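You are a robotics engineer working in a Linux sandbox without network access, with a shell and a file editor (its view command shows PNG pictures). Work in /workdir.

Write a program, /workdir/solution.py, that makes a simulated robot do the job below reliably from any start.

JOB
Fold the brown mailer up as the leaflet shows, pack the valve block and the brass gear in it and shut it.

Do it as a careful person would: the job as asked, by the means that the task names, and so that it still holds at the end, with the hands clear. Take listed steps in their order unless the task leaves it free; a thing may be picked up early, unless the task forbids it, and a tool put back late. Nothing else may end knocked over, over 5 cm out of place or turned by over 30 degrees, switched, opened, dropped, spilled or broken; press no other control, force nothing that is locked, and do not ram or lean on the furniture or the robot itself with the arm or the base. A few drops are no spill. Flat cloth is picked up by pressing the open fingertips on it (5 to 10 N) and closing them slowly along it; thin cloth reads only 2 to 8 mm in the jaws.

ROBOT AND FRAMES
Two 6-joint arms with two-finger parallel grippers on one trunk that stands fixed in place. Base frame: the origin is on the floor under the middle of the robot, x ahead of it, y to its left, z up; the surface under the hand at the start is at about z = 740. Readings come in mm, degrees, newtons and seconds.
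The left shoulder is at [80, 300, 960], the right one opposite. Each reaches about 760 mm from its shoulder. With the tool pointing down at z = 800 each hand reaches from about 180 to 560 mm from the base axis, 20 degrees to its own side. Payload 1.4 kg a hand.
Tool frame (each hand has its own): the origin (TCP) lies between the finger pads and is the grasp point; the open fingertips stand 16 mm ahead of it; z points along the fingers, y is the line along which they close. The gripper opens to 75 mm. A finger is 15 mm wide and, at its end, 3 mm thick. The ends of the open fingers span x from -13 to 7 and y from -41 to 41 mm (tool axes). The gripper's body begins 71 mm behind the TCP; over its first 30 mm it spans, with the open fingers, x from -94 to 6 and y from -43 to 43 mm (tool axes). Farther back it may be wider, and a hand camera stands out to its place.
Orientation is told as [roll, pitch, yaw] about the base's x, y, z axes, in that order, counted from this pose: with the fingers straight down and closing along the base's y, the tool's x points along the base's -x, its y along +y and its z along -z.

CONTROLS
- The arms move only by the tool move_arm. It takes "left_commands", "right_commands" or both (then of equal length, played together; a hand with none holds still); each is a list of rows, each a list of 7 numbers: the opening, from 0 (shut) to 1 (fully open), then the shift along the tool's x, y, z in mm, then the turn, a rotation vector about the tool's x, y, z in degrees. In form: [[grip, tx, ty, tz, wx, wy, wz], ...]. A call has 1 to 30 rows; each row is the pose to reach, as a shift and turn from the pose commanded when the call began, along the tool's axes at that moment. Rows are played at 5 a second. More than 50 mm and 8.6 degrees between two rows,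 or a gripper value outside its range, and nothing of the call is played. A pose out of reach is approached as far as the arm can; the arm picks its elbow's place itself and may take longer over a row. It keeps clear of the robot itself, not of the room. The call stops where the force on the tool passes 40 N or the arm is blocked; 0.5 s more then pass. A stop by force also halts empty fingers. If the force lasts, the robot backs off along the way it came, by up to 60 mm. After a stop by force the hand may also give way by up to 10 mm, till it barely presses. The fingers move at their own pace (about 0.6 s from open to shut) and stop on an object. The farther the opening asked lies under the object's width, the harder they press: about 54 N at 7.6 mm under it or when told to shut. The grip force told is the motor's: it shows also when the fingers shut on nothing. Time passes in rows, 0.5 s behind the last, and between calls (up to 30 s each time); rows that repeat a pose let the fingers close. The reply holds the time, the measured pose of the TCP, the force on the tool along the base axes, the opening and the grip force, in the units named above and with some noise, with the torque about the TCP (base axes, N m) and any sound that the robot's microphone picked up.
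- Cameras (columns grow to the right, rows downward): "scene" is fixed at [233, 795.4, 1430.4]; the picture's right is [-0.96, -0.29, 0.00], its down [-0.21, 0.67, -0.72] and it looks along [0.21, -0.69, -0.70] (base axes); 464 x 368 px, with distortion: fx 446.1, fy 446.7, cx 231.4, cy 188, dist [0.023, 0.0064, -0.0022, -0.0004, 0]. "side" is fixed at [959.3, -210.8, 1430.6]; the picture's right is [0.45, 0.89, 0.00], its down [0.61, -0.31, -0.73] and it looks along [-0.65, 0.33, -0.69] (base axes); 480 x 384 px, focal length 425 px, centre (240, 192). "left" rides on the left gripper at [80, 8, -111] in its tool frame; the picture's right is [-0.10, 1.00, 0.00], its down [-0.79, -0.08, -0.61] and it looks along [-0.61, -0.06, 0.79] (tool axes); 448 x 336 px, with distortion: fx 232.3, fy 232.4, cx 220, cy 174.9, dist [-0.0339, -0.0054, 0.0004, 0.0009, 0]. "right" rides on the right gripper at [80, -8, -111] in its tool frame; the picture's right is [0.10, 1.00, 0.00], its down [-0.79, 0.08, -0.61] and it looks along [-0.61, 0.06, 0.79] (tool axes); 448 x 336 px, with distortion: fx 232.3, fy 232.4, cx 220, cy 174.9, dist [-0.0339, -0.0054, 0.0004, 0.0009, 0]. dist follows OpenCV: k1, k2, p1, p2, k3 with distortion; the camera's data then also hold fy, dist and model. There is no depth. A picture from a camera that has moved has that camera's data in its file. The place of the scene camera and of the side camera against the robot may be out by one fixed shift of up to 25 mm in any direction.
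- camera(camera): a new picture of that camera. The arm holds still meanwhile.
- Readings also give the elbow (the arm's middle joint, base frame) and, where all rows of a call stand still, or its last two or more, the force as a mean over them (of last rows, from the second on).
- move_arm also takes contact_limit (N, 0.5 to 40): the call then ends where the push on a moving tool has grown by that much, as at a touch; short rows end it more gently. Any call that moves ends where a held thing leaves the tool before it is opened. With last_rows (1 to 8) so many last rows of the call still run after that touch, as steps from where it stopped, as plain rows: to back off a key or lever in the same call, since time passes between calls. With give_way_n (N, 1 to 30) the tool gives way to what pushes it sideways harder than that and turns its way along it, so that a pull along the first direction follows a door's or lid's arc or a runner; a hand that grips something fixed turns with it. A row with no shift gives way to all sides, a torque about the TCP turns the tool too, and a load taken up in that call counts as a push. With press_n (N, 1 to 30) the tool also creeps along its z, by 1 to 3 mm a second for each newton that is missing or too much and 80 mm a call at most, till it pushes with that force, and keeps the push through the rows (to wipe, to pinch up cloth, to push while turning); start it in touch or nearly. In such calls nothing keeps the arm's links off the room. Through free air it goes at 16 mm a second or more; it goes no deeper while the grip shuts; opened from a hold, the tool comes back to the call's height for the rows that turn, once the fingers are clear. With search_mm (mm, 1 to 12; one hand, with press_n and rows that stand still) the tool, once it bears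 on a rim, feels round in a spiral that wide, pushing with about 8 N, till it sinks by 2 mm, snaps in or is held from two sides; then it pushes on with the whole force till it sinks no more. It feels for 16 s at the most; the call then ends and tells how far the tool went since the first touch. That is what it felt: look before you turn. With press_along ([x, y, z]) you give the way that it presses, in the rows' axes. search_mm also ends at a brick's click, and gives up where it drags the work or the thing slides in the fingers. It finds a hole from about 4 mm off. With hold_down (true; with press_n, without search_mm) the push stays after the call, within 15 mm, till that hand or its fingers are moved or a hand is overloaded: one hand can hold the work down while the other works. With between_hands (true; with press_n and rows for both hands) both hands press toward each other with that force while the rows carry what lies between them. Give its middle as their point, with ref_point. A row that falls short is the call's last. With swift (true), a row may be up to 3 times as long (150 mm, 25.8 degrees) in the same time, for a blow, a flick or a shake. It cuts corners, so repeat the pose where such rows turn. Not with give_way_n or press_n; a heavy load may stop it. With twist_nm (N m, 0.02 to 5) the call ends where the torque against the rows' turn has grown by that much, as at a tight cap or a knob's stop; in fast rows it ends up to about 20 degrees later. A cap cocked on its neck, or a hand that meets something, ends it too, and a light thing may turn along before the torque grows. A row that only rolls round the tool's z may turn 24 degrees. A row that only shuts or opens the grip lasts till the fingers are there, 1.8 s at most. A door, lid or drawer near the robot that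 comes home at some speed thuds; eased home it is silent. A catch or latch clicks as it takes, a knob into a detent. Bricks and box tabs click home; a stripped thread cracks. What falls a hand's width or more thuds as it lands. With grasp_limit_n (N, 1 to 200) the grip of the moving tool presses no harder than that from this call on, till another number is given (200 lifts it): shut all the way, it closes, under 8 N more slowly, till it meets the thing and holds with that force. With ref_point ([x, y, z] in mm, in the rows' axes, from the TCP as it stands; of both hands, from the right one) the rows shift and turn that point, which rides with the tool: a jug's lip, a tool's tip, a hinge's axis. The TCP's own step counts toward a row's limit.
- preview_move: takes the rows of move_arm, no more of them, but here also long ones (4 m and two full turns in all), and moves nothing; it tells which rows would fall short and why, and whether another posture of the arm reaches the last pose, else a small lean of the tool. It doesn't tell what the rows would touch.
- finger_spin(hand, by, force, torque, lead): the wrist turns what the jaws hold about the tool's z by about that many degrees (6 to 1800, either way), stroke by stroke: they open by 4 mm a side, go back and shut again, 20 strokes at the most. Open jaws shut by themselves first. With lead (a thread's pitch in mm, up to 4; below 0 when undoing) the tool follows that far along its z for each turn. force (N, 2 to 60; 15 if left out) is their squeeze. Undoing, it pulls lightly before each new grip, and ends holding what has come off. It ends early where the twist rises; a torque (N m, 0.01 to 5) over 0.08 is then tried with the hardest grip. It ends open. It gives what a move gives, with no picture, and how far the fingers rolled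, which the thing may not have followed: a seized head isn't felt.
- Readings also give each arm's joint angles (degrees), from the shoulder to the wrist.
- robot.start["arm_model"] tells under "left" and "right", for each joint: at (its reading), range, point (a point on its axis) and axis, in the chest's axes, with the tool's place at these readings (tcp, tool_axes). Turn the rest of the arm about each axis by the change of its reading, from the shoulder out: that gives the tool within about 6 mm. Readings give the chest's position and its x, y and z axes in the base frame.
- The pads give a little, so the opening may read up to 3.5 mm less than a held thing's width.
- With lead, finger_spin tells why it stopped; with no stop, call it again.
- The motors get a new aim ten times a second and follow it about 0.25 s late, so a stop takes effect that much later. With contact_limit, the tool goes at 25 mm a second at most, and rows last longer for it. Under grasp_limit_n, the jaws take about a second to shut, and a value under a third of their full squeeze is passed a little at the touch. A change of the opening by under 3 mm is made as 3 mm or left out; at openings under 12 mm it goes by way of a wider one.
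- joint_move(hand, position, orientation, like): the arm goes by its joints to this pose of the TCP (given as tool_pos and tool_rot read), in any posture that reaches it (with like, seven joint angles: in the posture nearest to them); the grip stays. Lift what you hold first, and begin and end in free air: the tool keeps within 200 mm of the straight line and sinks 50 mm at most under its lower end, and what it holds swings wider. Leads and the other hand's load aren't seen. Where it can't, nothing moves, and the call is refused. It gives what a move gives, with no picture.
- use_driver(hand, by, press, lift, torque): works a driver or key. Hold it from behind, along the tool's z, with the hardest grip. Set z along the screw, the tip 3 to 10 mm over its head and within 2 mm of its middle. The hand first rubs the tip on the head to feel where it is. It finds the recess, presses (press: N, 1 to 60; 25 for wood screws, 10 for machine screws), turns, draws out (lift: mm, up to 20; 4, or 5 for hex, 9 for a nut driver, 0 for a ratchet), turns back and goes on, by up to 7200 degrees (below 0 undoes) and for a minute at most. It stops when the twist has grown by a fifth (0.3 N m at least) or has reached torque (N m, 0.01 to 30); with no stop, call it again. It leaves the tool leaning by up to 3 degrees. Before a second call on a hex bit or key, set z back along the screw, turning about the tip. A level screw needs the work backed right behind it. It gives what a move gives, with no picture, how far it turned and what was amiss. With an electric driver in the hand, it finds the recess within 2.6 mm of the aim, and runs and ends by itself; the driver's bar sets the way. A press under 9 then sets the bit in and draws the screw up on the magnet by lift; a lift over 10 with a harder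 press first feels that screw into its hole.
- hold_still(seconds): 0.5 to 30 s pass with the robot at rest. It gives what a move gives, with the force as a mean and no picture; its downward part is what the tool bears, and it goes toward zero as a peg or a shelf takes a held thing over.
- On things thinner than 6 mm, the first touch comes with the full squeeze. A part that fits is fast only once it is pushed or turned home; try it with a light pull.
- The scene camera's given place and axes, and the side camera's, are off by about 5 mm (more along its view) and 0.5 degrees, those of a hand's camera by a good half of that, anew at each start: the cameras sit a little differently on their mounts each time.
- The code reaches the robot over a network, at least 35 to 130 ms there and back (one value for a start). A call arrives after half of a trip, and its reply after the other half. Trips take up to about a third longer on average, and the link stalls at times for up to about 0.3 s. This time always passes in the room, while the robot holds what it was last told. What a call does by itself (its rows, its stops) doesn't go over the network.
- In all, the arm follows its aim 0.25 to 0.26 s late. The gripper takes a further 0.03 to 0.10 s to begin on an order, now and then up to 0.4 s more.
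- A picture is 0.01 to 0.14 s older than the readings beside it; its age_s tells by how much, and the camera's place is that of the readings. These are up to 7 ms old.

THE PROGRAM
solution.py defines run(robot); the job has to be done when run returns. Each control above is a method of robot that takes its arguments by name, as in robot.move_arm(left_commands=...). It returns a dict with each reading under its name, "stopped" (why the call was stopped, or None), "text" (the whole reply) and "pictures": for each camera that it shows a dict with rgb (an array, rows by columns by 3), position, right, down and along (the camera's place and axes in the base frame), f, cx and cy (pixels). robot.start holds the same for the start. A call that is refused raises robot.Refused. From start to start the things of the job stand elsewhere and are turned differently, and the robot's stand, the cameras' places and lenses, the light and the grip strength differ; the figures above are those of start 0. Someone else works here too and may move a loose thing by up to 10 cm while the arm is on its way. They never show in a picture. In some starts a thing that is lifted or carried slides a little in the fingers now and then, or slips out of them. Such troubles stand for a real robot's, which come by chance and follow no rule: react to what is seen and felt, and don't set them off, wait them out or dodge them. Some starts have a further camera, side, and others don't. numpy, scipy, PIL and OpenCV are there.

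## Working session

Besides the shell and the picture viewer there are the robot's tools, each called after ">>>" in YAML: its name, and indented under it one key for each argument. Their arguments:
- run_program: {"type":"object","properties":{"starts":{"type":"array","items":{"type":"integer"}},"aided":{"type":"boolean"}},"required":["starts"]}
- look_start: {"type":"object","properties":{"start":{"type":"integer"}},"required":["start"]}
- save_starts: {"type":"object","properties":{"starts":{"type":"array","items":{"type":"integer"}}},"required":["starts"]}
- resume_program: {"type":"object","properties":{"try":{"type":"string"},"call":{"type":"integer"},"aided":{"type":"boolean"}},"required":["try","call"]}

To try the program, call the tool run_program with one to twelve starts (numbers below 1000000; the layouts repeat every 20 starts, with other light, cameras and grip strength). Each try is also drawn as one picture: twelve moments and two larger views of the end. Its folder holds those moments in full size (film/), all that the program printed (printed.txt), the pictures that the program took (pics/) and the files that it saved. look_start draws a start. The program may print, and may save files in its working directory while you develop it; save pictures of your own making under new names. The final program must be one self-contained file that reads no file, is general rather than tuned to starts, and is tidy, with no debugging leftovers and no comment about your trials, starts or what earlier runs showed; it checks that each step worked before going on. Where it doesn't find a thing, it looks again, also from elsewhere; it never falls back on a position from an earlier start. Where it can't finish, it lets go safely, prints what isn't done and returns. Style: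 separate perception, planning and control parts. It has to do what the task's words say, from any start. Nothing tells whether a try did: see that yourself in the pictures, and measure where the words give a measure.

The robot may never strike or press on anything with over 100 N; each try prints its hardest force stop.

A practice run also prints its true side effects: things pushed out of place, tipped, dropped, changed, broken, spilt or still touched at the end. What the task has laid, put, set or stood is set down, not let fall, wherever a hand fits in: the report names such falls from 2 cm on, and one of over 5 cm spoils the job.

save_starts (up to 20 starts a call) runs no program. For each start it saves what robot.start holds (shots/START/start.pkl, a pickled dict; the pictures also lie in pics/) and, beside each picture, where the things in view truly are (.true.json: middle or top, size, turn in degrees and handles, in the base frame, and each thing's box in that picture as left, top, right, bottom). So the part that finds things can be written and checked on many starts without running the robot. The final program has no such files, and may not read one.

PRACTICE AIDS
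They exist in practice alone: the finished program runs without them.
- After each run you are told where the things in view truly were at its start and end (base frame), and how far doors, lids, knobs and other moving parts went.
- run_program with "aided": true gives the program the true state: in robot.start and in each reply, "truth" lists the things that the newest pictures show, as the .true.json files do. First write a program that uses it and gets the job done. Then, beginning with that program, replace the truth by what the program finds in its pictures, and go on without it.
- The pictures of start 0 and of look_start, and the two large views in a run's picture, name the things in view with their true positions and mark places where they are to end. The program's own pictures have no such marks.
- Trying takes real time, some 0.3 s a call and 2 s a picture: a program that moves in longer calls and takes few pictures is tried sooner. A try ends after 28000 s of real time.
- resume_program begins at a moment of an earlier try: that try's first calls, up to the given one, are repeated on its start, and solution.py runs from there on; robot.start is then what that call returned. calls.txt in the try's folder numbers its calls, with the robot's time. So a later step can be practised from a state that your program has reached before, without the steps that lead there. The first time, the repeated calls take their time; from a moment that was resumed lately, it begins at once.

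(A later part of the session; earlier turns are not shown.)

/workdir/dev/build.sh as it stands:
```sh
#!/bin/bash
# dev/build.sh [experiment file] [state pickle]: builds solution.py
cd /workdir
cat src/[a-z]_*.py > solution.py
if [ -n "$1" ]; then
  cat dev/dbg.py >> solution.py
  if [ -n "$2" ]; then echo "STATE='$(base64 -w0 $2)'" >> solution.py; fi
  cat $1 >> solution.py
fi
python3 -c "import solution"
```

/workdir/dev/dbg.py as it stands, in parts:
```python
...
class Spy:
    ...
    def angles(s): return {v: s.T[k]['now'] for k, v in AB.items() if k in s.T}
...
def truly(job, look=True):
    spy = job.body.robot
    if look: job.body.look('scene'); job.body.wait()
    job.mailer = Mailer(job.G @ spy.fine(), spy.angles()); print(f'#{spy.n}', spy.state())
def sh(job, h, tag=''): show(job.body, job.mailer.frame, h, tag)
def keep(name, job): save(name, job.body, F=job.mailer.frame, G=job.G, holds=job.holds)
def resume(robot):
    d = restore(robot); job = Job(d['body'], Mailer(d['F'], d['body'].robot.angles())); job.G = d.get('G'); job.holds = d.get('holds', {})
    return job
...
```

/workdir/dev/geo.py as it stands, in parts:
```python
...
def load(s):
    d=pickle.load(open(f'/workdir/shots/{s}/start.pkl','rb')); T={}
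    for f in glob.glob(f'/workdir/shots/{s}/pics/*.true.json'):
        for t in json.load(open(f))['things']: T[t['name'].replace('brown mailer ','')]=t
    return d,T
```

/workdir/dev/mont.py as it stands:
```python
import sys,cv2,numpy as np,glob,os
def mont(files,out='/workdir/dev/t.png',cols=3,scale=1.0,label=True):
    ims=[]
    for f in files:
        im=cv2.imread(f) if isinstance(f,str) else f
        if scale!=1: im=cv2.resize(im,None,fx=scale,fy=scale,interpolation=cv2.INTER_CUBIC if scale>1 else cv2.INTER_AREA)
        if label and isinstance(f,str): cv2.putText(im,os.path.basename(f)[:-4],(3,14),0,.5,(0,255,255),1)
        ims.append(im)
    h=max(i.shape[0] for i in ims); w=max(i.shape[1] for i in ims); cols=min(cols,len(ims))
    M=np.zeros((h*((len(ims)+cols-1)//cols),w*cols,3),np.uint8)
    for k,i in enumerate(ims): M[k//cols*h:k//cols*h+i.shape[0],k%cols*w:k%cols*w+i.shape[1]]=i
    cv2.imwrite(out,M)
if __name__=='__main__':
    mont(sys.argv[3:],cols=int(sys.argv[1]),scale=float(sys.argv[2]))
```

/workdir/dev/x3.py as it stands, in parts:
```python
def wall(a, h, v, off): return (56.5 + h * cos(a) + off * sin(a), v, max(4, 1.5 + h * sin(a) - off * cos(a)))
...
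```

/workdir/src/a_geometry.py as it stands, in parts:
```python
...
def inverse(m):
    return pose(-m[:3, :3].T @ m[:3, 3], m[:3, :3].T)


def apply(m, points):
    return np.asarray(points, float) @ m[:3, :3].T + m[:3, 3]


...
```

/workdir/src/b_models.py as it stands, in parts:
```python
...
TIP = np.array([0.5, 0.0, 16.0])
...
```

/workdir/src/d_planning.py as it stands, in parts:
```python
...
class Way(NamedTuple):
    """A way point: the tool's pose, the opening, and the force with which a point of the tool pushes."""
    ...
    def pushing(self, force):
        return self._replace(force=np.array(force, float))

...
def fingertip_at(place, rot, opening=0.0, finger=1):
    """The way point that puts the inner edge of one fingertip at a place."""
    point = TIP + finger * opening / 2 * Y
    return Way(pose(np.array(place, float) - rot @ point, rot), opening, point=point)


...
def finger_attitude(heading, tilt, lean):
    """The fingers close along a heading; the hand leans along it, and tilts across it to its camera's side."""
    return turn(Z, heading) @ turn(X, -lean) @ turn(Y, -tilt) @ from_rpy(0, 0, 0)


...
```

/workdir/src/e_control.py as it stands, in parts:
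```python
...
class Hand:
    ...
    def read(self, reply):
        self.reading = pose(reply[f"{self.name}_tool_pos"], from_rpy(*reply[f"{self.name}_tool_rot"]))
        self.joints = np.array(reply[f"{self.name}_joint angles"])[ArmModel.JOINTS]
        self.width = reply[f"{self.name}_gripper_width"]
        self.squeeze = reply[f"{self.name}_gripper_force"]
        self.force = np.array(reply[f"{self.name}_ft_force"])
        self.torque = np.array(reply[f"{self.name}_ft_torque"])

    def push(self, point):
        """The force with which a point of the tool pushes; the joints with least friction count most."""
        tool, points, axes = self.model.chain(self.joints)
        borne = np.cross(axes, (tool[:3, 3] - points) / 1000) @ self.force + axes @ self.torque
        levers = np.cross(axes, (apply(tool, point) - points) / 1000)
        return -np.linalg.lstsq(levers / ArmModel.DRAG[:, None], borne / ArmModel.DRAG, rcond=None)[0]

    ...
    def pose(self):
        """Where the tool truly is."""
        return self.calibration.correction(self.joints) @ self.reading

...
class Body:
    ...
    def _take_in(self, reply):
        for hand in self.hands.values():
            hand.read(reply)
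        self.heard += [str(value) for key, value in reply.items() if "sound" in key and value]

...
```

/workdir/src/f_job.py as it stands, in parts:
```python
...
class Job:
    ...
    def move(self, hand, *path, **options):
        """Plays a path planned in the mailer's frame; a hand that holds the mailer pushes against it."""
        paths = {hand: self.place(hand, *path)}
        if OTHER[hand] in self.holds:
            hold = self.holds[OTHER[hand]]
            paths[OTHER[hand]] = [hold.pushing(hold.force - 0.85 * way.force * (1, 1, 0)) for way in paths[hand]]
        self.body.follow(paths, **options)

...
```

>>> resume_program:
  try: "057_start17"
  call: 210
  aided: true

```text
start 17: the program ran to its end; ended at 429 s after 11 calls; force stops 0; side effects: mailer right back ear is still touched; mailer left side is still touched; mailer left inner is still touched; picture: runs/058_start17/film.png
truly, at the start (base frame, mm): brown mailer middle [379.0, 4.0, 741.0], turned -98.0 degrees; valve block middle [484.0, 325.0, 748.0], turned -75.0 degrees; brown mailer inside top [383.0, 3.0, 743.0], turned -98.0 degrees; brass gear middle [558.0, -288.0, 748.0], turned 89.0 degrees; brown mailer right inner wall middle [351.0, -194.0, 741.0], turned to 0.0 degrees (shut 90.0, open 0.0); brown mailer left inner wall middle [406.0, 201.0, 741.0], turned to 0.0 degrees (shut 90.0, open 0.0); brown mailer right wall top middle [356.0, -160.0, 741.0], turned to 0.0 degrees (shut 90.0, open 0.0); brown mailer left wall top middle [402.0, 167.0, 741.0], turned to 0.0 degrees (shut 90.0, open 0.0); brown mailer right outer wall middle [360.0, -125.0, 741.0], turned to -0.0 degrees (shut 90.0, open 0.0); brown mailer right front ear middle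 [276.0, -103.0, 741.0], turned to -0.0 degrees (shut 90.0, open 0.0); brown mailer left front ear middle [310.0, 135.0, 741.0], turned to -0.0 degrees (shut 90.0, open 0.0)
truly, at the end (base frame, mm): brown mailer middle [378.0, -4.0, 741.0], turned -95.0 degrees; valve block middle [484.0, 325.0, 748.0], turned -75.0 degrees; brown mailer inside top [382.0, -4.0, 743.0], turned -95.0 degrees; brass gear middle [558.0, -288.0, 748.0], turned 89.0 degrees; brown mailer left front ear middle [355.0, 93.0, 771.0], turned to 90.1 degrees (shut 90.0, open 0.0); brown mailer left inner wall middle [385.0, 83.0, 776.0], turned to 99.6 degrees (shut 90.0, open 0.0); brown mailer left outer wall middle [386.0, 94.0, 773.0], turned to 90.4 degrees (shut 90.0, open 0.0); brown mailer left wall top middle [386.0, 90.0, 806.0], turned to 72.2 degrees (shut 90.0, open 0.0); brown mailer right back ear middle [402.0, -101.0, 772.0], turned to 88.6 degrees (shut 90.0, open 0.0); brown mailer right front ear middle [340.0, -96.0, 771.0], turned to 88.9 degrees (shut 90.0, open 0.0); brown mailer right outer wall middle [368.0, -133.0, 742.0], turned to 0.4 degrees (shut 90.0, open 0.0); brown mailer right wall top middle [365.0, -168.0, 742.0], turned to 1.2 degrees (shut 90.0, open 0.0); brown mailer right lid wing middle [425.0, -118.0, 860.0], turned to 0.0 degrees (shut 90.0, open 0.0); brown mailer front wall middle [323.0, 1.0, 773.0], turned to 91.2 degrees (shut 90.0, open 0.0); brown mailer left lid wing middle [442.0, 102.0, 860.0], turned to 0.0 degrees (shut 90.0, open 0.0); brown mailer back wall middle [434.0, -8.0, 773.0], turned to 90.3 degrees (shut 90.0, open 0.0)
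truly, parts that move: brown mailer right inner wall turns from 90 (shut) to 0 (open) degrees: 0 at the start, 0 to 0 on the way, -0 at the end; brown mailer left inner wall turns from 90 (shut) to 0 (open) degrees: 0 at the start, 0 to 99.6 on the way, 99.6 at the end; brown mailer right wall top turns from 90 (shut) to 0 (open) degrees: 0 at the start, 0 to 1.2 on the way, 1.2 at the end; brown mailer left wall top turns from 90 (shut) to 0 (open) degrees: 0 at the start, 0 to 81.3 on the way, 72.2 at the end; brown mailer right outer wall turns from 90 (shut) to 0 (open) degrees: -0 at the start, -0 to 0.5 on the way, 0.4 at the end; brown mailer right front ear turns from 90 (shut) to 0 (open) degrees: -0 at the start, -0 to 91.4 on the way, 88.9 at the end; brown mailer left front ear turns from 90 (shut) to 0 (open) degrees: -0 at the start, -0 to 90.1 on the way, 90.1 at the end; brown mailer front wall turns from 90 (shut) to 0 (open) degrees: 92.3 at the start, 91.2 to 92.4 on the way, 91.2 at the end
#211 125 l tip=-3.6 69.2 104.4 err=-3.6 -10.3 3.1 P=0.6 -2.4 -4.2 |F|=5 w=53/0 | 369.4 2.2 y-1.0 t0 F=92? B=90 lfe=90 lbe=90 lo=90 lr=30 li=13 rfe=91 rbe=91
#212 150 l tip=-6.0 61.2 86.2 err=-6.0 -4.4 -3.4 P=0.7 -0.8 -4.0 |F|=4 w=60/1 | 369.4 2.2 y-1.0 t0 F=92? B=91 lfe=90 lbe=90 lo=90 lr=53 li=13 rfe=91 rbe=91
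#213 180 l tip=-0.3 63.3 66.6 err=-0.3 5.8 -2.6 P=8.4 -8.7 -18.7 |F|=21 w=46/0 | 374.1 -1.1 y-3.5 t0 F=92 B=91? lfe=90 lbe=89 lo=82 lr=81 li=17 rfe=90 rbe=89
#214 210 l tip=-1.0 59.5 48.8 err=-1.0 -1.2 -1.2 P=-0.0 -1.7 -3.5 |F|=5 w=42/0 | 377.6 -4.1 y-4.3 t0 F=91 B=91? lfe=90 lbe=89 lo=85 lr=77 li=49 rfe=90 rbe=89
#215 240 l tip=-0.5 68.5 36.2 err=-0.5 -4.7 0.2 P=2.0 -2.5 -4.8 |F|=6 w=29/1 | 377.6 -4.1 y-4.3 t0 F=91 B=91? lfe=89 lbe=89 lo=88 lr=79 li=72 rfe=90 rbe=89
#216 268 l tip=1.3 82.5 33.8 err=1.3 -6.3 3.0 P=2.7 -0.6 -7.1 |F|=11 w=16/24 | 377.6 -4.1 y-4.3 t0 F=91 B=91? lfe=90 lbe=90 lo=90 lr=79 li=88 rfe=89 rbe=89
SAVED s10 216
#220 25 l tip=2.0 83.6 33.8 err=2.0 -5.2 3.0 P=3.7 -1.5 -3.8 |F|=10 w=15/26 | 378.0 -3.8 y-4.6 t0 F=91 B=90 lfe=90 lbe=90? lo=90 lr=75 li=95 rfe=89 rbe=89
#221 50 l tip=2.4 84.1 33.8 err=2.4 -4.7 3.1 P=1.6 -0.4 -1.4 |F|=10 w=13/51 | 378.0 -3.8 y-4.6 t0 F=91 B=90 lfe=90 lbe=90? lo=90 lr=72 li=100 rfe=89 rbe=89
```

```bash
cd /workdir; ls runs/058_start17/pics; python3 dev/mont.py 2 1.4 runs/058_start17/pics/*left.png runs/058_start17/pics/*right.png; python3 - <<'E'
import json,pickle
T=pickle.load(open('/workdir/shots/17/start.pkl','rb'))
import glob
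for f in glob.glob('/workdir/shots/17/pics/*scene*.true.json'):
    d=json.load(open(f)); d=d if isinstance(d,list) else d.get('things',d)
    for t in d:
        if 'left inner' in t['name'] or 'left wall top' in t['name'] or t['name']=='brown mailer' or 'left outer' in t['name']: print(t)
E
```

```text
265_left.json
265_left.png
266_right.json
266_right.png
267_scene.json
267_scene.png
{'name': 'brown mailer', 'centre': [379.0, 4.0, 741.0], 'size': [196.0, 113.0, 3.0], 'yaw': -98.0, 'tilt': 0, 'foot_top_z': [740.0, 743.0], 'box': [166, 186, 243, 227]}
{'name': 'brown mailer left inner wall', 'centre': [406.0, 201.0, 741.0], 'handles': [[410.0, 224.0, 741.0]], 'moves': 'turns', 'axis': [0.99, -0.14, 0.0], 'pivot': [402.0, 170.0, 741.0], 'now': 0.0, 'shut_open': [90.0, 0.0], 'box': [255, 207, 285, 237]}
{'name': 'brown mailer left wall top', 'centre': [402.0, 167.0, 741.0], 'moves': 'turns', 'axis': [0.99, -0.14, 0.0], 'pivot': [401.0, 163.0, 741.0], 'now': 0.0, 'shut_open': [90.0, 0.0], 'box': [252, 206, 265, 232]}
```

View /workdir/dev/t.png

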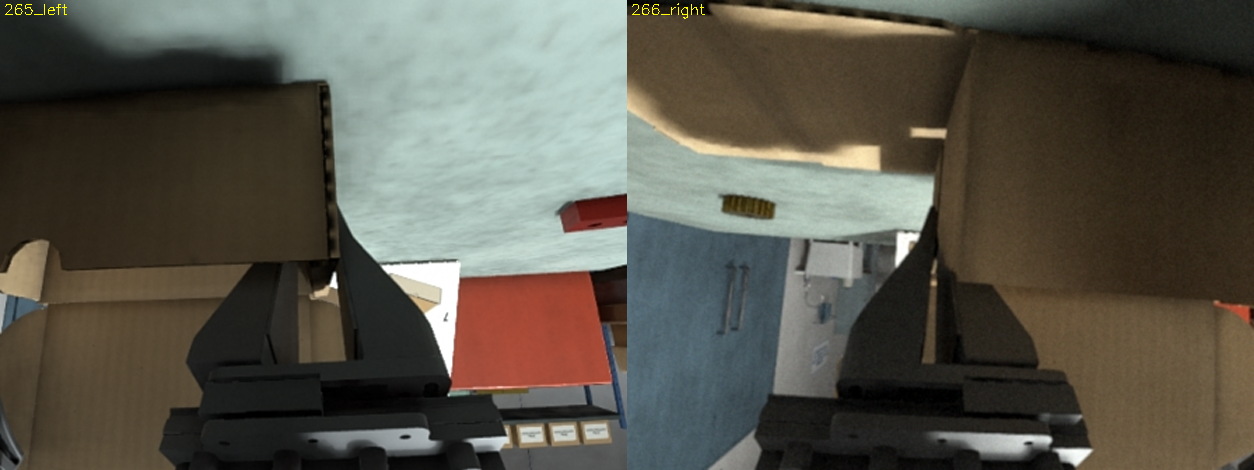

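```bash
cd /workdir && cat > dev/x12.py <<'E'
def main(robot):
    job = resume(robot); body = job.body; spy = body.robot; see = lambda **k: truly(job); see()
    at = lambda z, w, tilt=30: fingertip_at((0, 100.5, z), finger_attitude(0, tilt, 0), w, 1)
    job.move('left', at(33, 26, 36), at(14, 26), at(14, 26)); sh(job, 'left', 'low')
    for g in (12, 25, 40, 200):
        job.move('left', *[fingertip_at((0, 94, 14), finger_attitude(0, 30, 0), 0, 0)] * 6, grasp_limit_n=g); sh(job, 'left', g); print(spy.angles()['left rim'], spy.angles()['left inner'])
    job.move('left', *[fingertip_at((0, 94, 14), finger_attitude(0, 30, 0), 30, 0)] * 4); sh(job, 'left', 'open')
    job.move('left', *[fingertip_at((0, 94, 14), finger_attitude(0, 30, 0), 70, 0)] * 4); sh(job, 'left', 'open'); print(body.heard)
    keep('s11', job)
E
dev/build.sh dev/x12.py runs/058_start17/s10.pkl
```

```text
(no output)
```

>>> resume_program:
  try: "058_start17"
  call: 216
  aided: true

```text
start 17: the program ran to its end; ended at 439 s after 9 calls; force stops 0; side effects: mailer right front ear is still touched; mailer right back ear is still touched; mailer left inner is still touched; picture: runs/059_start17/film.png
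truly, at the start (base frame, mm): brown mailer middle [379.0, 4.0, 741.0], turned -98.0 degrees; valve block middle [484.0, 325.0, 748.0], turned -75.0 degrees; brown mailer inside top [383.0, 3.0, 743.0], turned -98.0 degrees; brass gear middle [558.0, -288.0, 748.0], turned 89.0 degrees; brown mailer right inner wall middle [351.0, -194.0, 741.0], turned to 0.0 degrees (shut 90.0, open 0.0); brown mailer left inner wall middle [406.0, 201.0, 741.0], turned to 0.0 degrees (shut 90.0, open 0.0); brown mailer right wall top middle [356.0, -160.0, 741.0], turned to 0.0 degrees (shut 90.0, open 0.0); brown mailer left wall top middle [402.0, 167.0, 741.0], turned to 0.0 degrees (shut 90.0, open 0.0); brown mailer right outer wall middle [360.0, -125.0, 741.0], turned to -0.0 degrees (shut 90.0, open 0.0); brown mailer right front ear middle [276.0, -103.0, 741.0], turned to -0.0 degrees (shut 90.0, open 0.0); brown mailer left front ear middle [310.0, 135.0, 741.0], turned to -0.0 degrees (shut 90.0, open 0.0)
truly, at the end (base frame, mm): brown mailer middle [379.0, -4.0, 741.0], turned -95.0 degrees; valve block middle [484.0, 325.0, 748.0], turned -75.0 degrees; brown mailer inside top [383.0, -4.0, 743.0], turned -95.0 degrees; brass gear middle [558.0, -288.0, 748.0], turned 89.0 degrees; brown mailer left outer wall middle [387.0, 96.0, 773.0], turned to 87.1 degrees (shut 90.0, open 0.0); brown mailer left inner wall middle [385.0, 74.0, 783.0], turned to 86.0 degrees (shut 90.0, open 0.0); brown mailer right back ear middle [402.0, -102.0, 771.0], turned to 88.3 degrees (shut 90.0, open 0.0); brown mailer left wall top middle [387.0, 94.0, 806.0], turned to 61.3 degrees (shut 90.0, open 0.0); brown mailer right front ear middle [340.0, -96.0, 771.0], turned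 to 88.6 degrees (shut 90.0, open 0.0); brown mailer right outer wall middle [368.0, -133.0, 742.0], turned to 0.4 degrees (shut 90.0, open 0.0); brown mailer right wall top middle [365.0, -168.0, 742.0], turned to 1.2 degrees (shut 90.0, open 0.0); brown mailer right lid wing middle [424.0, -118.0, 860.0], turned to 0.0 degrees (shut 90.0, open 0.0); brown mailer front wall middle [323.0, 1.0, 773.0], turned to 91.2 degrees (shut 90.0, open 0.0); brown mailer left lid wing middle [443.0, 102.0, 860.0], turned to 0.0 degrees (shut 90.0, open 0.0); brown mailer back wall middle [435.0, -8.0, 773.0], turned to 90.4 degrees (shut 90.0, open 0.0); brown mailer right inner wall middle [362.0, -202.0, 743.0], turned to -0.0 degrees (shut 90.0, open 0.0)
truly, parts that move: brown mailer right inner wall turns from 90 (shut) to 0 (open) degrees: 0 at the start, 0 to 0 on the way, -0 at the end; brown mailer left inner wall turns from 90 (shut) to 0 (open) degrees: 0 at the start, 0 to 110.8 on the way, 86 at the end; brown mailer right wall top turns from 90 (shut) to 0 (open) degrees: 0 at the start, 0 to 1.2 on the way, 1.2 at the end; brown mailer left wall top turns from 90 (shut) to 0 (open) degrees: 0 at the start, 0 to 81.3 on the way, 61.3 at the end; brown mailer right outer wall turns from 90 (shut) to 0 (open) degrees: -0 at the start, -0 to 0.5 on the way, 0.4 at the end; brown mailer right front ear turns from 90 (shut) to 0 (open) degrees: -0 at the start, -0 to 91.4 on the way, 88.6 at the end; brown mailer left front ear turns from 90 (shut) to 0 (open) degrees: -0 at the start, -0 to -0 on the way, -0 at the end; brown mailer right back ear turns from 90 (shut) to 0 (open) degrees: 89.9 at the start, 88.3 to 90.8 on the way, 88.3 at the end
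#218 377.6 -4.0 y-4.3 t0 F=91 B=90 lfe=90? lbe=90 lo=90 lr=79 li=89 rfe=89 rbe=89
#219 low l tip=3.6 100.8 16.2 err=3.6 0.3 2.2 P=2.3 -1.1 -2.3 |F|=4 w=26/1 | 378.4 -3.8 y-4.9 t0 F=91 B=90 lfe=90? lbe=90 lo=90 lr=81 li=82 rfe=89 rbe=88
#220 12 l tip=3.8 91.6 16.2 err=3.8 -2.4 2.2 P=-1.6 2.2 -0.1 |F|=2 w=18/8 | 378.4 -3.8 y-4.9 t0 F=91 B=90 lfe=90? lbe=90 lo=90 lr=76 li=94 rfe=89 rbe=88
75.8 94.0
#221 25 l tip=2.9 94.4 15.9 err=2.9 0.4 1.9 P=1.7 -1.7 -1.3 |F|=4 w=9/33 | 378.6 -3.8 y-4.9 t0 F=91 B=90 lfe=90? lbe=90 lo=90 lr=69 li=111 rfe=89 rbe=88
69.3 110.8
#222 40 l tip=2.9 94.4 15.9 err=2.9 0.4 1.9 P=1.2 -1.8 -1.1 |F|=4 w=8/38 | 378.6 -3.8 y-4.9 t0 F=91 B=90 lfe=90? lbe=90 lo=90 lr=69 li=111 rfe=89 rbe=88
69.3 110.8
#223 200 l tip=2.9 94.4 15.9 err=2.9 0.4 1.9 P=0.8 -2.4 -0.5 |F|=4 w=8/38 | 378.6 -3.8 y-4.9 t0 F=91 B=90 lfe=90? lbe=90 lo=90 lr=69 li=111 rfe=89 rbe=88
69.3 110.8
#224 open l tip=3.4 94.7 16.1 err=3.4 0.7 2.1 P=0.8 0.4 -1.2 |F|=1 w=30/1 | 378.6 -3.8 y-4.9 t0 F=91 B=90 lfe=90? lbe=90 lo=89 lr=68 li=100 rfe=89 rbe=88
#225 open l tip=3.3 94.0 16.3 err=3.3 -0.0 2.3 P=-1.9 1.4 0.1 |F|=3 w=70/0 | 378.6 -3.8 y-4.9 t0 F=91 B=90 lfe=90? lbe=89 lo=87 lr=61 li=86 rfe=89 rbe=88
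[]
SAVED s11 225
```

```bash
cd /workdir && cat > dev/x12.py <<'E'
def main(robot):
    job = resume(robot); body = job.body; spy = body.robot; H = body['left']
    at = lambda w, f=0, z=14: fingertip_at((0, 94, z), finger_attitude(0, 30, 0), w, 0).pushing((0, 0, -f))
    def p(tag):
        a = spy.angles(); print(f"#{spy.n} {tag} w={H.width:.1f}/{H.squeeze:.0f} z={apply(inverse(job.mailer.frame) @ H.pose, TIP)[2]:.1f} Pz={H.push(TIP)[2]:.0f} lo={a['left outer']} lr={a['left rim']} li={a['left inner']}", body.heard)
    for g in (10, 13, 16, 19, 22, 25, 15, 10, 6, 3):
        job.move('left', *[at(0)] * 6, grasp_limit_n=g); p(g)
    job.move('left', *[at(0)] * 6, grasp_limit_n=25); p(25)
    for f in (8, 16, 24):
        job.move('left', *[at(0, f)] * 4); p(f'down {f}')
    job.move('left', *[at(0, 24)] * 6, grasp_limit_n=10); p(10)
    job.move('left', *[at(0)] * 2, *[at(30)] * 4); p('open')
E
dev/build.sh dev/x12.py runs/059_start17/s11.pkl
```

```text
(no output)
```

>>> resume_program:
  try: "059_start17"
  call: 225
  aided: true

```text
start 17: the program ran to its end; ended at 473 s after 16 calls; force stops 0; side effects: mailer right front ear is still touched; mailer right back ear is still touched; picture: runs/060_start17/film.png
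truly, at the start (base frame, mm): brown mailer middle [379.0, 4.0, 741.0], turned -98.0 degrees; valve block middle [484.0, 325.0, 748.0], turned -75.0 degrees; brown mailer inside top [383.0, 3.0, 743.0], turned -98.0 degrees; brass gear middle [558.0, -288.0, 748.0], turned 89.0 degrees; brown mailer right inner wall middle [351.0, -194.0, 741.0], turned to 0.0 degrees (shut 90.0, open 0.0); brown mailer left inner wall middle [406.0, 201.0, 741.0], turned to 0.0 degrees (shut 90.0, open 0.0); brown mailer right wall top middle [356.0, -160.0, 741.0], turned to 0.0 degrees (shut 90.0, open 0.0); brown mailer left wall top middle [402.0, 167.0, 741.0], turned to 0.0 degrees (shut 90.0, open 0.0); brown mailer right outer wall middle [360.0, -125.0, 741.0], turned to -0.0 degrees (shut 90.0, open 0.0); brown mailer right front ear middle [276.0, -103.0, 741.0], turned to -0.0 degrees (shut 90.0, open 0.0); brown mailer left front ear middle [310.0, 135.0, 741.0], turned to -0.0 degrees (shut 90.0, open 0.0)
truly, at the end (base frame, mm): brown mailer middle [377.0, -2.0, 741.0], turned -94.0 degrees; valve block middle [484.0, 325.0, 748.0], turned -75.0 degrees; brass gear middle [558.0, -288.0, 748.0], turned 89.0 degrees; brown mailer left outer wall middle [385.0, 96.0, 773.0], turned to 89.7 degrees (shut 90.0, open 0.0); brown mailer left inner wall middle [384.0, 89.0, 775.0], turned to 100.2 degrees (shut 90.0, open 0.0); brown mailer left front ear middle [354.0, 95.0, 771.0], turned to 89.5 degrees (shut 90.0, open 0.0); brown mailer right back ear middle [402.0, -100.0, 772.0], turned to 88.4 degrees (shut 90.0, open 0.0); brown mailer right front ear middle [340.0, -95.0, 771.0], turned to 89.0 degrees (shut 90.0, open 0.0); brown mailer left wall top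 middle [384.0, 92.0, 805.0], turned to 79.0 degrees (shut 90.0, open 0.0); brown mailer right outer wall middle [368.0, -132.0, 742.0], turned to 0.8 degrees (shut 90.0, open 0.0); brown mailer right wall top middle [366.0, -167.0, 742.0], turned to 1.2 degrees (shut 90.0, open 0.0); brown mailer right lid wing middle [425.0, -116.0, 860.0], turned to 0.0 degrees (shut 90.0, open 0.0); brown mailer front wall middle [322.0, 2.0, 773.0], turned to 91.2 degrees (shut 90.0, open 0.0); brown mailer back wall middle [434.0, -7.0, 773.0], turned to 90.3 degrees (shut 90.0, open 0.0); brown mailer right inner wall middle [363.0, -201.0, 744.0], turned to -0.0 degrees (shut 90.0, open 0.0); brown mailer left lid wing middle [440.0, 104.0, 860.0], turned to 0.0 degrees (shut 90.0, open 0.0)
truly, parts that move: brown mailer right inner wall turns from 90 (shut) to 0 (open) degrees: 0 at the start, 0 to 0 on the way, -0 at the end; brown mailer left inner wall turns from 90 (shut) to 0 (open) degrees: 0 at the start, 0 to 111.5 on the way, 100.2 at the end; brown mailer right wall top turns from 90 (shut) to 0 (open) degrees: 0 at the start, 0 to 1.2 on the way, 1.2 at the end; brown mailer left wall top turns from 90 (shut) to 0 (open) degrees: 0 at the start, 0 to 80.7 on the way, 79 at the end; brown mailer right outer wall turns from 90 (shut) to 0 (open) degrees: -0 at the start, -0 to 0.8 on the way, 0.8 at the end; brown mailer right front ear turns from 90 (shut) to 0 (open) degrees: -0 at the start, -0 to 89.4 on the way, 89 at the end; brown mailer left front ear turns from 90 (shut) to 0 (open) degrees: -0 at the start, -0 to 90.1 on the way, 89.5 at the end; brown mailer left outer wall turns from 90 (shut) to 0 (open) degrees: 90.4 at the start, 87.1 to 90.4 on the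 way, 89.7 at the end
#226 10 w=9.0/7 z=16.2 Pz=-0 lo=90.3 lr=68.5 li=111.5 []
#227 13 w=9.0/15 z=16.1 Pz=-1 lo=90.3 lr=68.5 li=111.5 []
#228 16 w=9.0/14 z=16.1 Pz=-0 lo=90.3 lr=68.5 li=111.5 []
#229 19 w=8.7/20 z=16.2 Pz=-0 lo=90.3 lr=68.5 li=111.5 []
#230 22 w=8.7/20 z=16.2 Pz=-1 lo=90.3 lr=68.5 li=111.5 []
#231 25 w=8.7/25 z=16.2 Pz=-0 lo=90.3 lr=68.5 li=111.5 []
#232 15 w=9.0/15 z=16.2 Pz=-1 lo=90.3 lr=68.5 li=111.5 []
#233 10 w=9.0/12 z=16.2 Pz=-2 lo=90.3 lr=68.5 li=111.5 []
#234 6 w=9.3/6 z=16.2 Pz=0 lo=90.3 lr=68.5 li=111.5 []
#235 3 w=9.3/5 z=16.2 Pz=-0 lo=90.3 lr=68.5 li=111.5 []
#236 25 w=8.7/24 z=16.2 Pz=0 lo=90.3 lr=68.5 li=111.5 []
#237 down 8 w=8.7/24 z=14.0 Pz=-16 lo=90.3 lr=68.7 li=111.4 []
#238 down 16 w=8.7/23 z=11.6 Pz=-24 lo=90.3 lr=69.7 li=110.3 []
#239 down 24 w=8.7/24 z=6.1 Pz=-26 lo=90.3 lr=72.1 li=108.0 []
#240 EXTRA {'heard': 'click, click'} None
#240 10 w=9.0/12 z=3.1 Pz=-17 lo=90.2 lr=79.8 li=100.5 []
#241 open w=30.2/0 z=12.3 Pz=2 lo=89.7 lr=79.0 li=100.2 []
```

```bash
cd /workdir && sed -i 's/if "sound" in key and value/if key == "heard" and value/' src/e_control.py; cat > dev/x12.py <<'E'
def main(robot):
    job = resume(robot); body = job.body; spy = body.robot; H = body['left']
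    at = lambda w, z, f=0, t=30: fingertip_at((0, 94, z), finger_attitude(0, t, 0), w, 0).pushing((0, 0, -f))
    def p(tag):
        a = spy.angles(); print(f"#{spy.n} {tag} w={H.width:.1f}/{H.squeeze:.0f} z={apply(inverse(job.mailer.frame) @ H.pose, TIP)[2]:.1f} Pz={H.push(TIP)[2]:.0f} lo={a['left outer']} lr={a['left rim']} li={a['left inner']}", body.heard)
    t = 44
    job.move('left', at(50, 32, 0, t), *[at(0, 32, 0, t)] * 6, grasp_limit_n=12); p('pinch')
    for z in (28, 24, 20, 16, 12, 8):
        job.move('left', *[at(0, z, 10, t)] * 2); p(z)
        if H.push(TIP)[2] < -28: break
    job.move('left', *[at(0, z + 3, 0, t)] * 2, *[at(30, z + 5, 0, t)] * 4); p('open')
    job.move('left', at(30, 85, 0, 30), *[at(0, 80)] * 4)
    top = lambda f: fingertip_at((0, 93, 69), finger_attitude(0, 30, 0)).pushing((0, 0, -f))
    for f in (0, 8, 16): job.move('left', top(f), top(f)); p(f'top {f}')
    job.move('left', top(0), at(0, 85)); p('off')
E
dev/build.sh dev/x12.py runs/059_start17/s11.pkl
```

```text
(no output)
```

>>> resume_program:
  try: "059_start17"
  call: 225
  aided: true

```text
start 17: the program ran to its end; ended at 460 s after 10 calls; force stops 0; side effects: mailer right front ear is still touched; mailer right back ear is still touched; picture: runs/061_start17/film.png
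truly, at the start (base frame, mm): brown mailer middle [379.0, 4.0, 741.0], turned -98.0 degrees; valve block middle [484.0, 325.0, 748.0], turned -75.0 degrees; brown mailer inside top [383.0, 3.0, 743.0], turned -98.0 degrees; brass gear middle [558.0, -288.0, 748.0], turned 89.0 degrees; brown mailer right inner wall middle [351.0, -194.0, 741.0], turned to 0.0 degrees (shut 90.0, open 0.0); brown mailer left inner wall middle [406.0, 201.0, 741.0], turned to 0.0 degrees (shut 90.0, open 0.0); brown mailer right wall top middle [356.0, -160.0, 741.0], turned to 0.0 degrees (shut 90.0, open 0.0); brown mailer left wall top middle [402.0, 167.0, 741.0], turned to 0.0 degrees (shut 90.0, open 0.0); brown mailer right outer wall middle [360.0, -125.0, 741.0], turned to -0.0 degrees (shut 90.0, open 0.0); brown mailer right front ear middle [276.0, -103.0, 741.0], turned to -0.0 degrees (shut 90.0, open 0.0); brown mailer left front ear middle [310.0, 135.0, 741.0], turned to -0.0 degrees (shut 90.0, open 0.0)
truly, at the end (base frame, mm): brown mailer middle [380.0, -2.0, 741.0], turned -96.0 degrees; valve block middle [484.0, 325.0, 748.0], turned -75.0 degrees; brass gear middle [558.0, -288.0, 748.0], turned 89.0 degrees; brown mailer right back ear middle [402.0, -101.0, 772.0], turned to 87.0 degrees (shut 90.0, open 0.0); brown mailer right front ear middle [340.0, -95.0, 771.0], turned to 87.4 degrees (shut 90.0, open 0.0); brown mailer left inner wall middle [391.0, 106.0, 808.0], turned to 67.1 degrees (shut 90.0, open 0.0); brown mailer right outer wall middle [368.0, -131.0, 742.0], turned to 0.5 degrees (shut 90.0, open 0.0); brown mailer left wall top middle [394.0, 135.0, 794.0], turned to 41.3 degrees (shut 90.0, open 0.0); brown mailer left front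 ear middle [359.0, 96.0, 771.0], turned to 89.4 degrees (shut 90.0, open 0.0); brown mailer left lid wing middle [446.0, 102.0, 860.0], turned to 0.0 degrees (shut 90.0, open 0.0); brown mailer left outer wall middle [392.0, 116.0, 766.0], turned to 51.1 degrees (shut 90.0, open 0.0); brown mailer right wall top middle [364.0, -166.0, 742.0], turned to 1.2 degrees (shut 90.0, open 0.0); brown mailer left back ear middle [421.0, 91.0, 772.0], turned to 86.9 degrees (shut 90.0, open 0.0); brown mailer right lid wing middle [425.0, -117.0, 860.0], turned to 0.0 degrees (shut 90.0, open 0.0); brown mailer right inner wall middle [361.0, -200.0, 743.0], turned to -0.0 degrees (shut 90.0, open 0.0); brown mailer back wall middle [436.0, -7.0, 773.0], turned to 90.3 degrees (shut 90.0, open 0.0)
truly, parts that move: brown mailer right inner wall turns from 90 (shut) to 0 (open) degrees: 0 at the start, 0 to 0 on the way, -0 at the end; brown mailer left inner wall turns from 90 (shut) to 0 (open) degrees: 0 at the start, 0 to 113.8 on the way, 67.1 at the end; brown mailer right wall top turns from 90 (shut) to 0 (open) degrees: 0 at the start, 0 to 1.2 on the way, 1.2 at the end; brown mailer left wall top turns from 90 (shut) to 0 (open) degrees: 0 at the start, 0 to 67.7 on the way, 41.3 at the end; brown mailer right outer wall turns from 90 (shut) to 0 (open) degrees: -0 at the start, -0 to 0.5 on the way, 0.5 at the end; brown mailer right front ear turns from 90 (shut) to 0 (open) degrees: -0 at the start, -0 to 88.6 on the way, 87.4 at the end; brown mailer left front ear turns from 90 (shut) to 0 (open) degrees: -0 at the start, -0 to 90 on the way, 89.4 at the end; brown mailer left outer wall turns from 90 (shut) to 0 (open) degrees: 87.1 at the start, 50.3 to 90.4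 on the way, 51.1 at the end
#226 pinch w=8.7/28 z=33.2 Pz=3 lo=90.4 lr=66.1 li=113.8 []
#227 28 w=8.7/29 z=27.1 Pz=-21 lo=90.4 lr=66.3 li=113.6 []
#228 24 w=9.0/29 z=25.0 Pz=-28 lo=90.4 lr=66.8 li=113.1 []
#229 20 w=9.0/29 z=23.5 Pz=-32 lo=90.4 lr=67.7 li=112.3 []
#230 open w=29.9/0 z=27.5 Pz=2 lo=90.3 lr=67.4 li=96.4 []
#232 top 0 w=0.0/0 z=69.1 Pz=-2 lo=50.3 lr=47.1 li=72.7 []
#233 top 8 w=0.0/0 z=66.6 Pz=-14 lo=50.5 lr=45.7 li=74.5 []
#234 top 16 w=0.0/0 z=62.1 Pz=-23 lo=51.1 lr=40.7 li=79.6 []
#235 off w=0.0/0 z=85.2 Pz=3 lo=51.1 lr=41.3 li=67.1 []
```

```bash
cd /workdir && python3 - <<'E'
s=open('dev/x12.py').read()
s=s.replace("job.move('left', at(50, 32, 0, t), *[at(0, 32, 0, t)] * 6, grasp_limit_n=12); p('pinch')",
"job.move('left', at(40, 24, 0, t)); job.move('left', *[at(0, 24, 0, t)] * 6, grasp_limit_n=25); p('pinch'); job.move('left', *[at(0, 24, 0, t)] * 3, grasp_limit_n=9); p('ease')")
s=s.replace("for z in (28, 24, 20, 16, 12, 8):","for z in (22, 19, 16, 13, 10, 7, 4):")
s=s.replace("    job.move('left', at(30, 85, 0, 30)","    if not body.heard: return\n    job.move('left', at(30, 85, 0, 30)")
open('dev/x12.py','w').write(s)
E
dev/build.sh dev/x12.py runs/059_start17/s11.pkl
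```

```text
(no output)
```

>>> resume_program:
  try: "059_start17"
  call: 225
  aided: true

```text
start 17: the program ran to its end; ended at 455 s after 11 calls; force stops 0; side effects: mailer right front ear is still touched; mailer right back ear is still touched; mailer front is still touched; mailer left roll is still touched; picture: runs/062_start17/film.png
truly, at the start (base frame, mm): brown mailer middle [379.0, 4.0, 741.0], turned -98.0 degrees; valve block middle [484.0, 325.0, 748.0], turned -75.0 degrees; brown mailer inside top [383.0, 3.0, 743.0], turned -98.0 degrees; brass gear middle [558.0, -288.0, 748.0], turned 89.0 degrees; brown mailer right inner wall middle [351.0, -194.0, 741.0], turned to 0.0 degrees (shut 90.0, open 0.0); brown mailer left inner wall middle [406.0, 201.0, 741.0], turned to 0.0 degrees (shut 90.0, open 0.0); brown mailer right wall top middle [356.0, -160.0, 741.0], turned to 0.0 degrees (shut 90.0, open 0.0); brown mailer left wall top middle [402.0, 167.0, 741.0], turned to 0.0 degrees (shut 90.0, open 0.0); brown mailer right outer wall middle [360.0, -125.0, 741.0], turned to -0.0 degrees (shut 90.0, open 0.0); brown mailer right front ear middle [276.0, -103.0, 741.0], turned to -0.0 degrees (shut 90.0, open 0.0); brown mailer left front ear middle [310.0, 135.0, 741.0], turned to -0.0 degrees (shut 90.0, open 0.0)
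truly, at the end (base frame, mm): brown mailer middle [379.0, -2.0, 741.0], turned -95.0 degrees; valve block middle [484.0, 325.0, 748.0], turned -75.0 degrees; brass gear middle [558.0, -288.0, 748.0], turned 89.0 degrees; brown mailer left outer wall middle [388.0, 96.0, 773.0], turned to 89.7 degrees (shut 90.0, open 0.0); brown mailer left inner wall middle [388.0, 89.0, 775.0], turned to 102.7 degrees (shut 90.0, open 0.0); brown mailer left front ear middle [357.0, 95.0, 771.0], turned to 89.5 degrees (shut 90.0, open 0.0); brown mailer right back ear middle [402.0, -101.0, 772.0], turned to 87.4 degrees (shut 90.0, open 0.0); brown mailer right front ear middle [340.0, -95.0, 771.0], turned to 87.9 degrees (shut 90.0, open 0.0); brown mailer left wall top middle [388.0, 93.0, 805.0], turned to 76.5 degrees (shut 90.0, open 0.0); brown mailer right outer wall middle [368.0, -132.0, 742.0], turned to 0.4 degrees (shut 90.0, open 0.0); brown mailer right wall top middle [365.0, -166.0, 742.0], turned to 1.2 degrees (shut 90.0, open 0.0); brown mailer right lid wing middle [425.0, -117.0, 860.0], turned to 0.0 degrees (shut 90.0, open 0.0); brown mailer front wall middle [323.0, 3.0, 773.0], turned to 90.5 degrees (shut 90.0, open 0.0); brown mailer back wall middle [436.0, -7.0, 773.0], turned to 90.2 degrees (shut 90.0, open 0.0); brown mailer right inner wall middle [362.0, -200.0, 743.0], turned to -0.0 degrees (shut 90.0, open 0.0); brown mailer left lid wing middle [445.0, 103.0, 860.0], turned to 0.0 degrees (shut 90.0, open 0.0)
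truly, parts that move: brown mailer right inner wall turns from 90 (shut) to 0 (open) degrees: 0 at the start, 0 to 0 on the way, -0 at the end; brown mailer left inner wall turns from 90 (shut) to 0 (open) degrees: 0 at the start, 0 to 111.3 on the way, 102.7 at the end; brown mailer right wall top turns from 90 (shut) to 0 (open) degrees: 0 at the start, 0 to 1.2 on the way, 1.2 at the end; brown mailer left wall top turns from 90 (shut) to 0 (open) degrees: 0 at the start, 0 to 76.5 on the way, 76.5 at the end; brown mailer right outer wall turns from 90 (shut) to 0 (open) degrees: -0 at the start, -0 to 0.4 on the way, 0.4 at the end; brown mailer right front ear turns from 90 (shut) to 0 (open) degrees: -0 at the start, -0 to 88.7 on the way, 87.9 at the end; brown mailer left front ear turns from 90 (shut) to 0 (open) degrees: -0 at the start, -0 to 90 on the way, 89.5 at the end; brown mailer left outer wall turns from 90 (shut) to 0 (open) degrees: 87.1 at the start, 87.1 to 90.4 on the way, 89.7 at the end
#227 pinch w=8.7/34 z=24.6 Pz=2 lo=90.3 lr=68.8 li=111.3 []
#228 ease w=8.7/34 z=24.6 Pz=3 lo=90.3 lr=68.8 li=111.3 []
#229 22 w=8.7/34 z=20.9 Pz=-21 lo=90.4 lr=68.9 li=111.1 []
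#230 19 w=8.7/35 z=17.1 Pz=-23 lo=90.4 lr=69.1 li=110.9 []
#231 16 w=8.7/35 z=16.9 Pz=-28 lo=90.4 lr=69.6 li=110.4 []
#232 13 w=9.6/9 z=15.9 Pz=-17 lo=90.4 lr=70.3 li=109.7 []
#233 10 w=9.6/9 z=12.3 Pz=-19 lo=90.4 lr=70.4 li=109.7 []
#234 7 w=9.9/11 z=11.4 Pz=-18 lo=90.1 lr=70.8 li=109.3 []
#235 4 w=9.3/8 z=8.3 Pz=-24 lo=90.2 lr=74.2 li=106.0 []
#236 open w=30.2/0 z=14.1 Pz=2 lo=89.7 lr=76.5 li=102.7 []
```

```bash
cd /workdir
cat > dev/x12.py <<'E'
PALM = np.array([6, 0, -58.7])
def main(robot):
    job = resume(robot); body = job.body; spy = body.robot; H = body['left']
    def at(w, z, f=0, t=40):
        rot = finger_attitude(0, t, 0); return Way(pose(np.array([-34, 94.5, z]) - rot @ PALM, rot), w, -f * Z, PALM)
    def p(tag):
        a = spy.angles(); print(f"#{spy.n} {tag} w={H.width:.1f}/{H.squeeze:.0f} palm={apply(inverse(job.mailer.frame) @ H.pose, PALM)} P={H.push(PALM)} F={np.linalg.norm(H.force):.0f} lo={a['left outer']} lr={a['left rim']} li={a['left inner']}", body.heard)
    job.move('left', at(40, 73), at(26, 73)); job.move('left', *[at(0, 73)] * 6, grasp_limit_n=9); p('pinch')
    for f in (0, 6, 10, 14, 18, 22):
        job.move('left', *[at(0, 68, f)] * 2); p(f)
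        if np.linalg.norm(H.force) > 31 or body.heard: break
    job.move('left', *[at(20, 68, f)] * 3); p('open')
    job.move('left', at(24, 68), at(24, 80)); p('off'); keep('s12', job)
E
dev/build.sh dev/x12.py runs/059_start17/s11.pkl
```

```text
(no output)
```

>>> resume_program:
  try: "059_start17"
  call: 225
  aided: true

```text
start 17: the program ran to its end; ended at 454 s after 10 calls; force stops 0; side effects: mailer right front ear is still touched; mailer right back ear is still touched; picture: runs/063_start17/film.png
truly, at the start (base frame, mm): brown mailer middle [379.0, 4.0, 741.0], turned -98.0 degrees; valve block middle [484.0, 325.0, 748.0], turned -75.0 degrees; brown mailer inside top [383.0, 3.0, 743.0], turned -98.0 degrees; brass gear middle [558.0, -288.0, 748.0], turned 89.0 degrees; brown mailer right inner wall middle [351.0, -194.0, 741.0], turned to 0.0 degrees (shut 90.0, open 0.0); brown mailer left inner wall middle [406.0, 201.0, 741.0], turned to 0.0 degrees (shut 90.0, open 0.0); brown mailer right wall top middle [356.0, -160.0, 741.0], turned to 0.0 degrees (shut 90.0, open 0.0); brown mailer left wall top middle [402.0, 167.0, 741.0], turned to 0.0 degrees (shut 90.0, open 0.0); brown mailer right outer wall middle [360.0, -125.0, 741.0], turned to -0.0 degrees (shut 90.0, open 0.0); brown mailer right front ear middle [276.0, -103.0, 741.0], turned to -0.0 degrees (shut 90.0, open 0.0); brown mailer left front ear middle [310.0, 135.0, 741.0], turned to -0.0 degrees (shut 90.0, open 0.0)
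truly, at the end (base frame, mm): brown mailer middle [381.0, -2.0, 741.0], turned -96.0 degrees; valve block middle [484.0, 325.0, 748.0], turned -75.0 degrees; brass gear middle [558.0, -288.0, 748.0], turned 89.0 degrees; brown mailer left inner wall middle [391.0, 89.0, 774.0], turned to 90.1 degrees (shut 90.0, open 0.0); brown mailer left outer wall middle [392.0, 96.0, 773.0], turned to 89.6 degrees (shut 90.0, open 0.0); brown mailer left wall top middle [392.0, 93.0, 805.0], turned to 89.2 degrees (shut 90.0, open 0.0); brown mailer right back ear middle [402.0, -101.0, 771.0], turned to 86.8 degrees (shut 90.0, open 0.0); brown mailer left front ear middle [361.0, 96.0, 771.0], turned to 89.5 degrees (shut 90.0, open 0.0); brown mailer right front ear middle [340.0, -94.0, 771.0], turned to 87.1 degrees (shut 90.0, open 0.0); brown mailer right outer wall middle [367.0, -131.0, 742.0], turned to 0.4 degrees (shut 90.0, open 0.0); brown mailer right wall top middle [364.0, -165.0, 742.0], turned to 1.2 degrees (shut 90.0, open 0.0); brown mailer right lid wing middle [424.0, -117.0, 860.0], turned to 0.0 degrees (shut 90.0, open 0.0); brown mailer left lid wing middle [448.0, 102.0, 860.0], turned to 0.0 degrees (shut 90.0, open 0.0); brown mailer back wall middle [437.0, -8.0, 773.0], turned to 90.4 degrees (shut 90.0, open 0.0); brown mailer front wall middle [326.0, 4.0, 773.0], turned to 91.2 degrees (shut 90.0, open 0.0); brown mailer right inner wall middle [360.0, -199.0, 743.0], turned to -0.0 degrees (shut 90.0, open 0.0)
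truly, parts that move: brown mailer right inner wall turns from 90 (shut) to 0 (open) degrees: 0 at the start, 0 to 0 on the way, -0 at the end; brown mailer left inner wall turns from 90 (shut) to 0 (open) degrees: 0 at the start, 0 to 111.2 on the way, 90.1 at the end; brown mailer right wall top turns from 90 (shut) to 0 (open) degrees: 0 at the start, 0 to 1.2 on the way, 1.2 at the end; brown mailer left wall top turns from 90 (shut) to 0 (open) degrees: 0 at the start, 0 to 89.4 on the way, 89.2 at the end; brown mailer right outer wall turns from 90 (shut) to 0 (open) degrees: -0 at the start, -0 to 0.4 on the way, 0.4 at the end; brown mailer right front ear turns from 90 (shut) to 0 (open) degrees: -0 at the start, -0 to 88.6 on the way, 87.1 at the end; brown mailer left front ear turns from 90 (shut) to 0 (open) degrees: -0 at the start, -0 to 89.9 on the way, 89.5 at the end; brown mailer left outer wall turns from 90 (shut) to 0 (open) degrees: 87.1 at the start, 87.1 to 90.4 on the way, 89.6 at the end
#227 pinch w=9.0/18 palm=[-35.   96.1  73.1] P=[-1.7  1.3 -1.6] F=2 lo=90.3 lr=68.8 li=111.2 []
#228 0 w=9.0/19 palm=[-33.2  96.2  70.4] P=[  6.9  -3.8 -14.8] F=17 lo=90.3 lr=68.9 li=111.1 []
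#229 6 w=9.0/19 palm=[-33.8  97.6  68.9] P=[  5.8  -0.9 -20.9] F=21 lo=90.4 lr=69.3 li=110.8 []
#230 10 w=9.0/19 palm=[-34.1  97.5  67.2] P=[  5.   -1.8 -25.5] F=25 lo=90.4 lr=69.9 li=110.1 []
#231 14 w=9.0/19 palm=[-34.   97.7  65.7] P=[  6.4  -1.8 -25.9] F=26 lo=90.3 lr=70.8 li=109.3 []
#232 18 w=9.0/19 palm=[-34.8  98.6  63.6] P=[  3.9   0.2 -26.2] F=25 lo=90.3 lr=71.9 li=108.3 []
#233 22 w=9.0/18 palm=[-35.   98.3  61.6] P=[  2.2  -0.6 -29.9] F=26 lo=90.3 lr=72.9 li=107.2 []
#234 EXTRA {'heard': 'click, click'} None
#234 open w=20.0/0 palm=[-36.2  96.6  59.6] P=[ -0.3   1.6 -18.1] F=18 lo=89.6 lr=89.4 li=91.0 ['click, click']
#235 off w=22.9/0 palm=[-33.3  94.8  80.2] P=[-0.2  0.9  6.2] F=5 lo=89.6 lr=89.2 li=90.1 ['click, click']
SAVED s12 235
```

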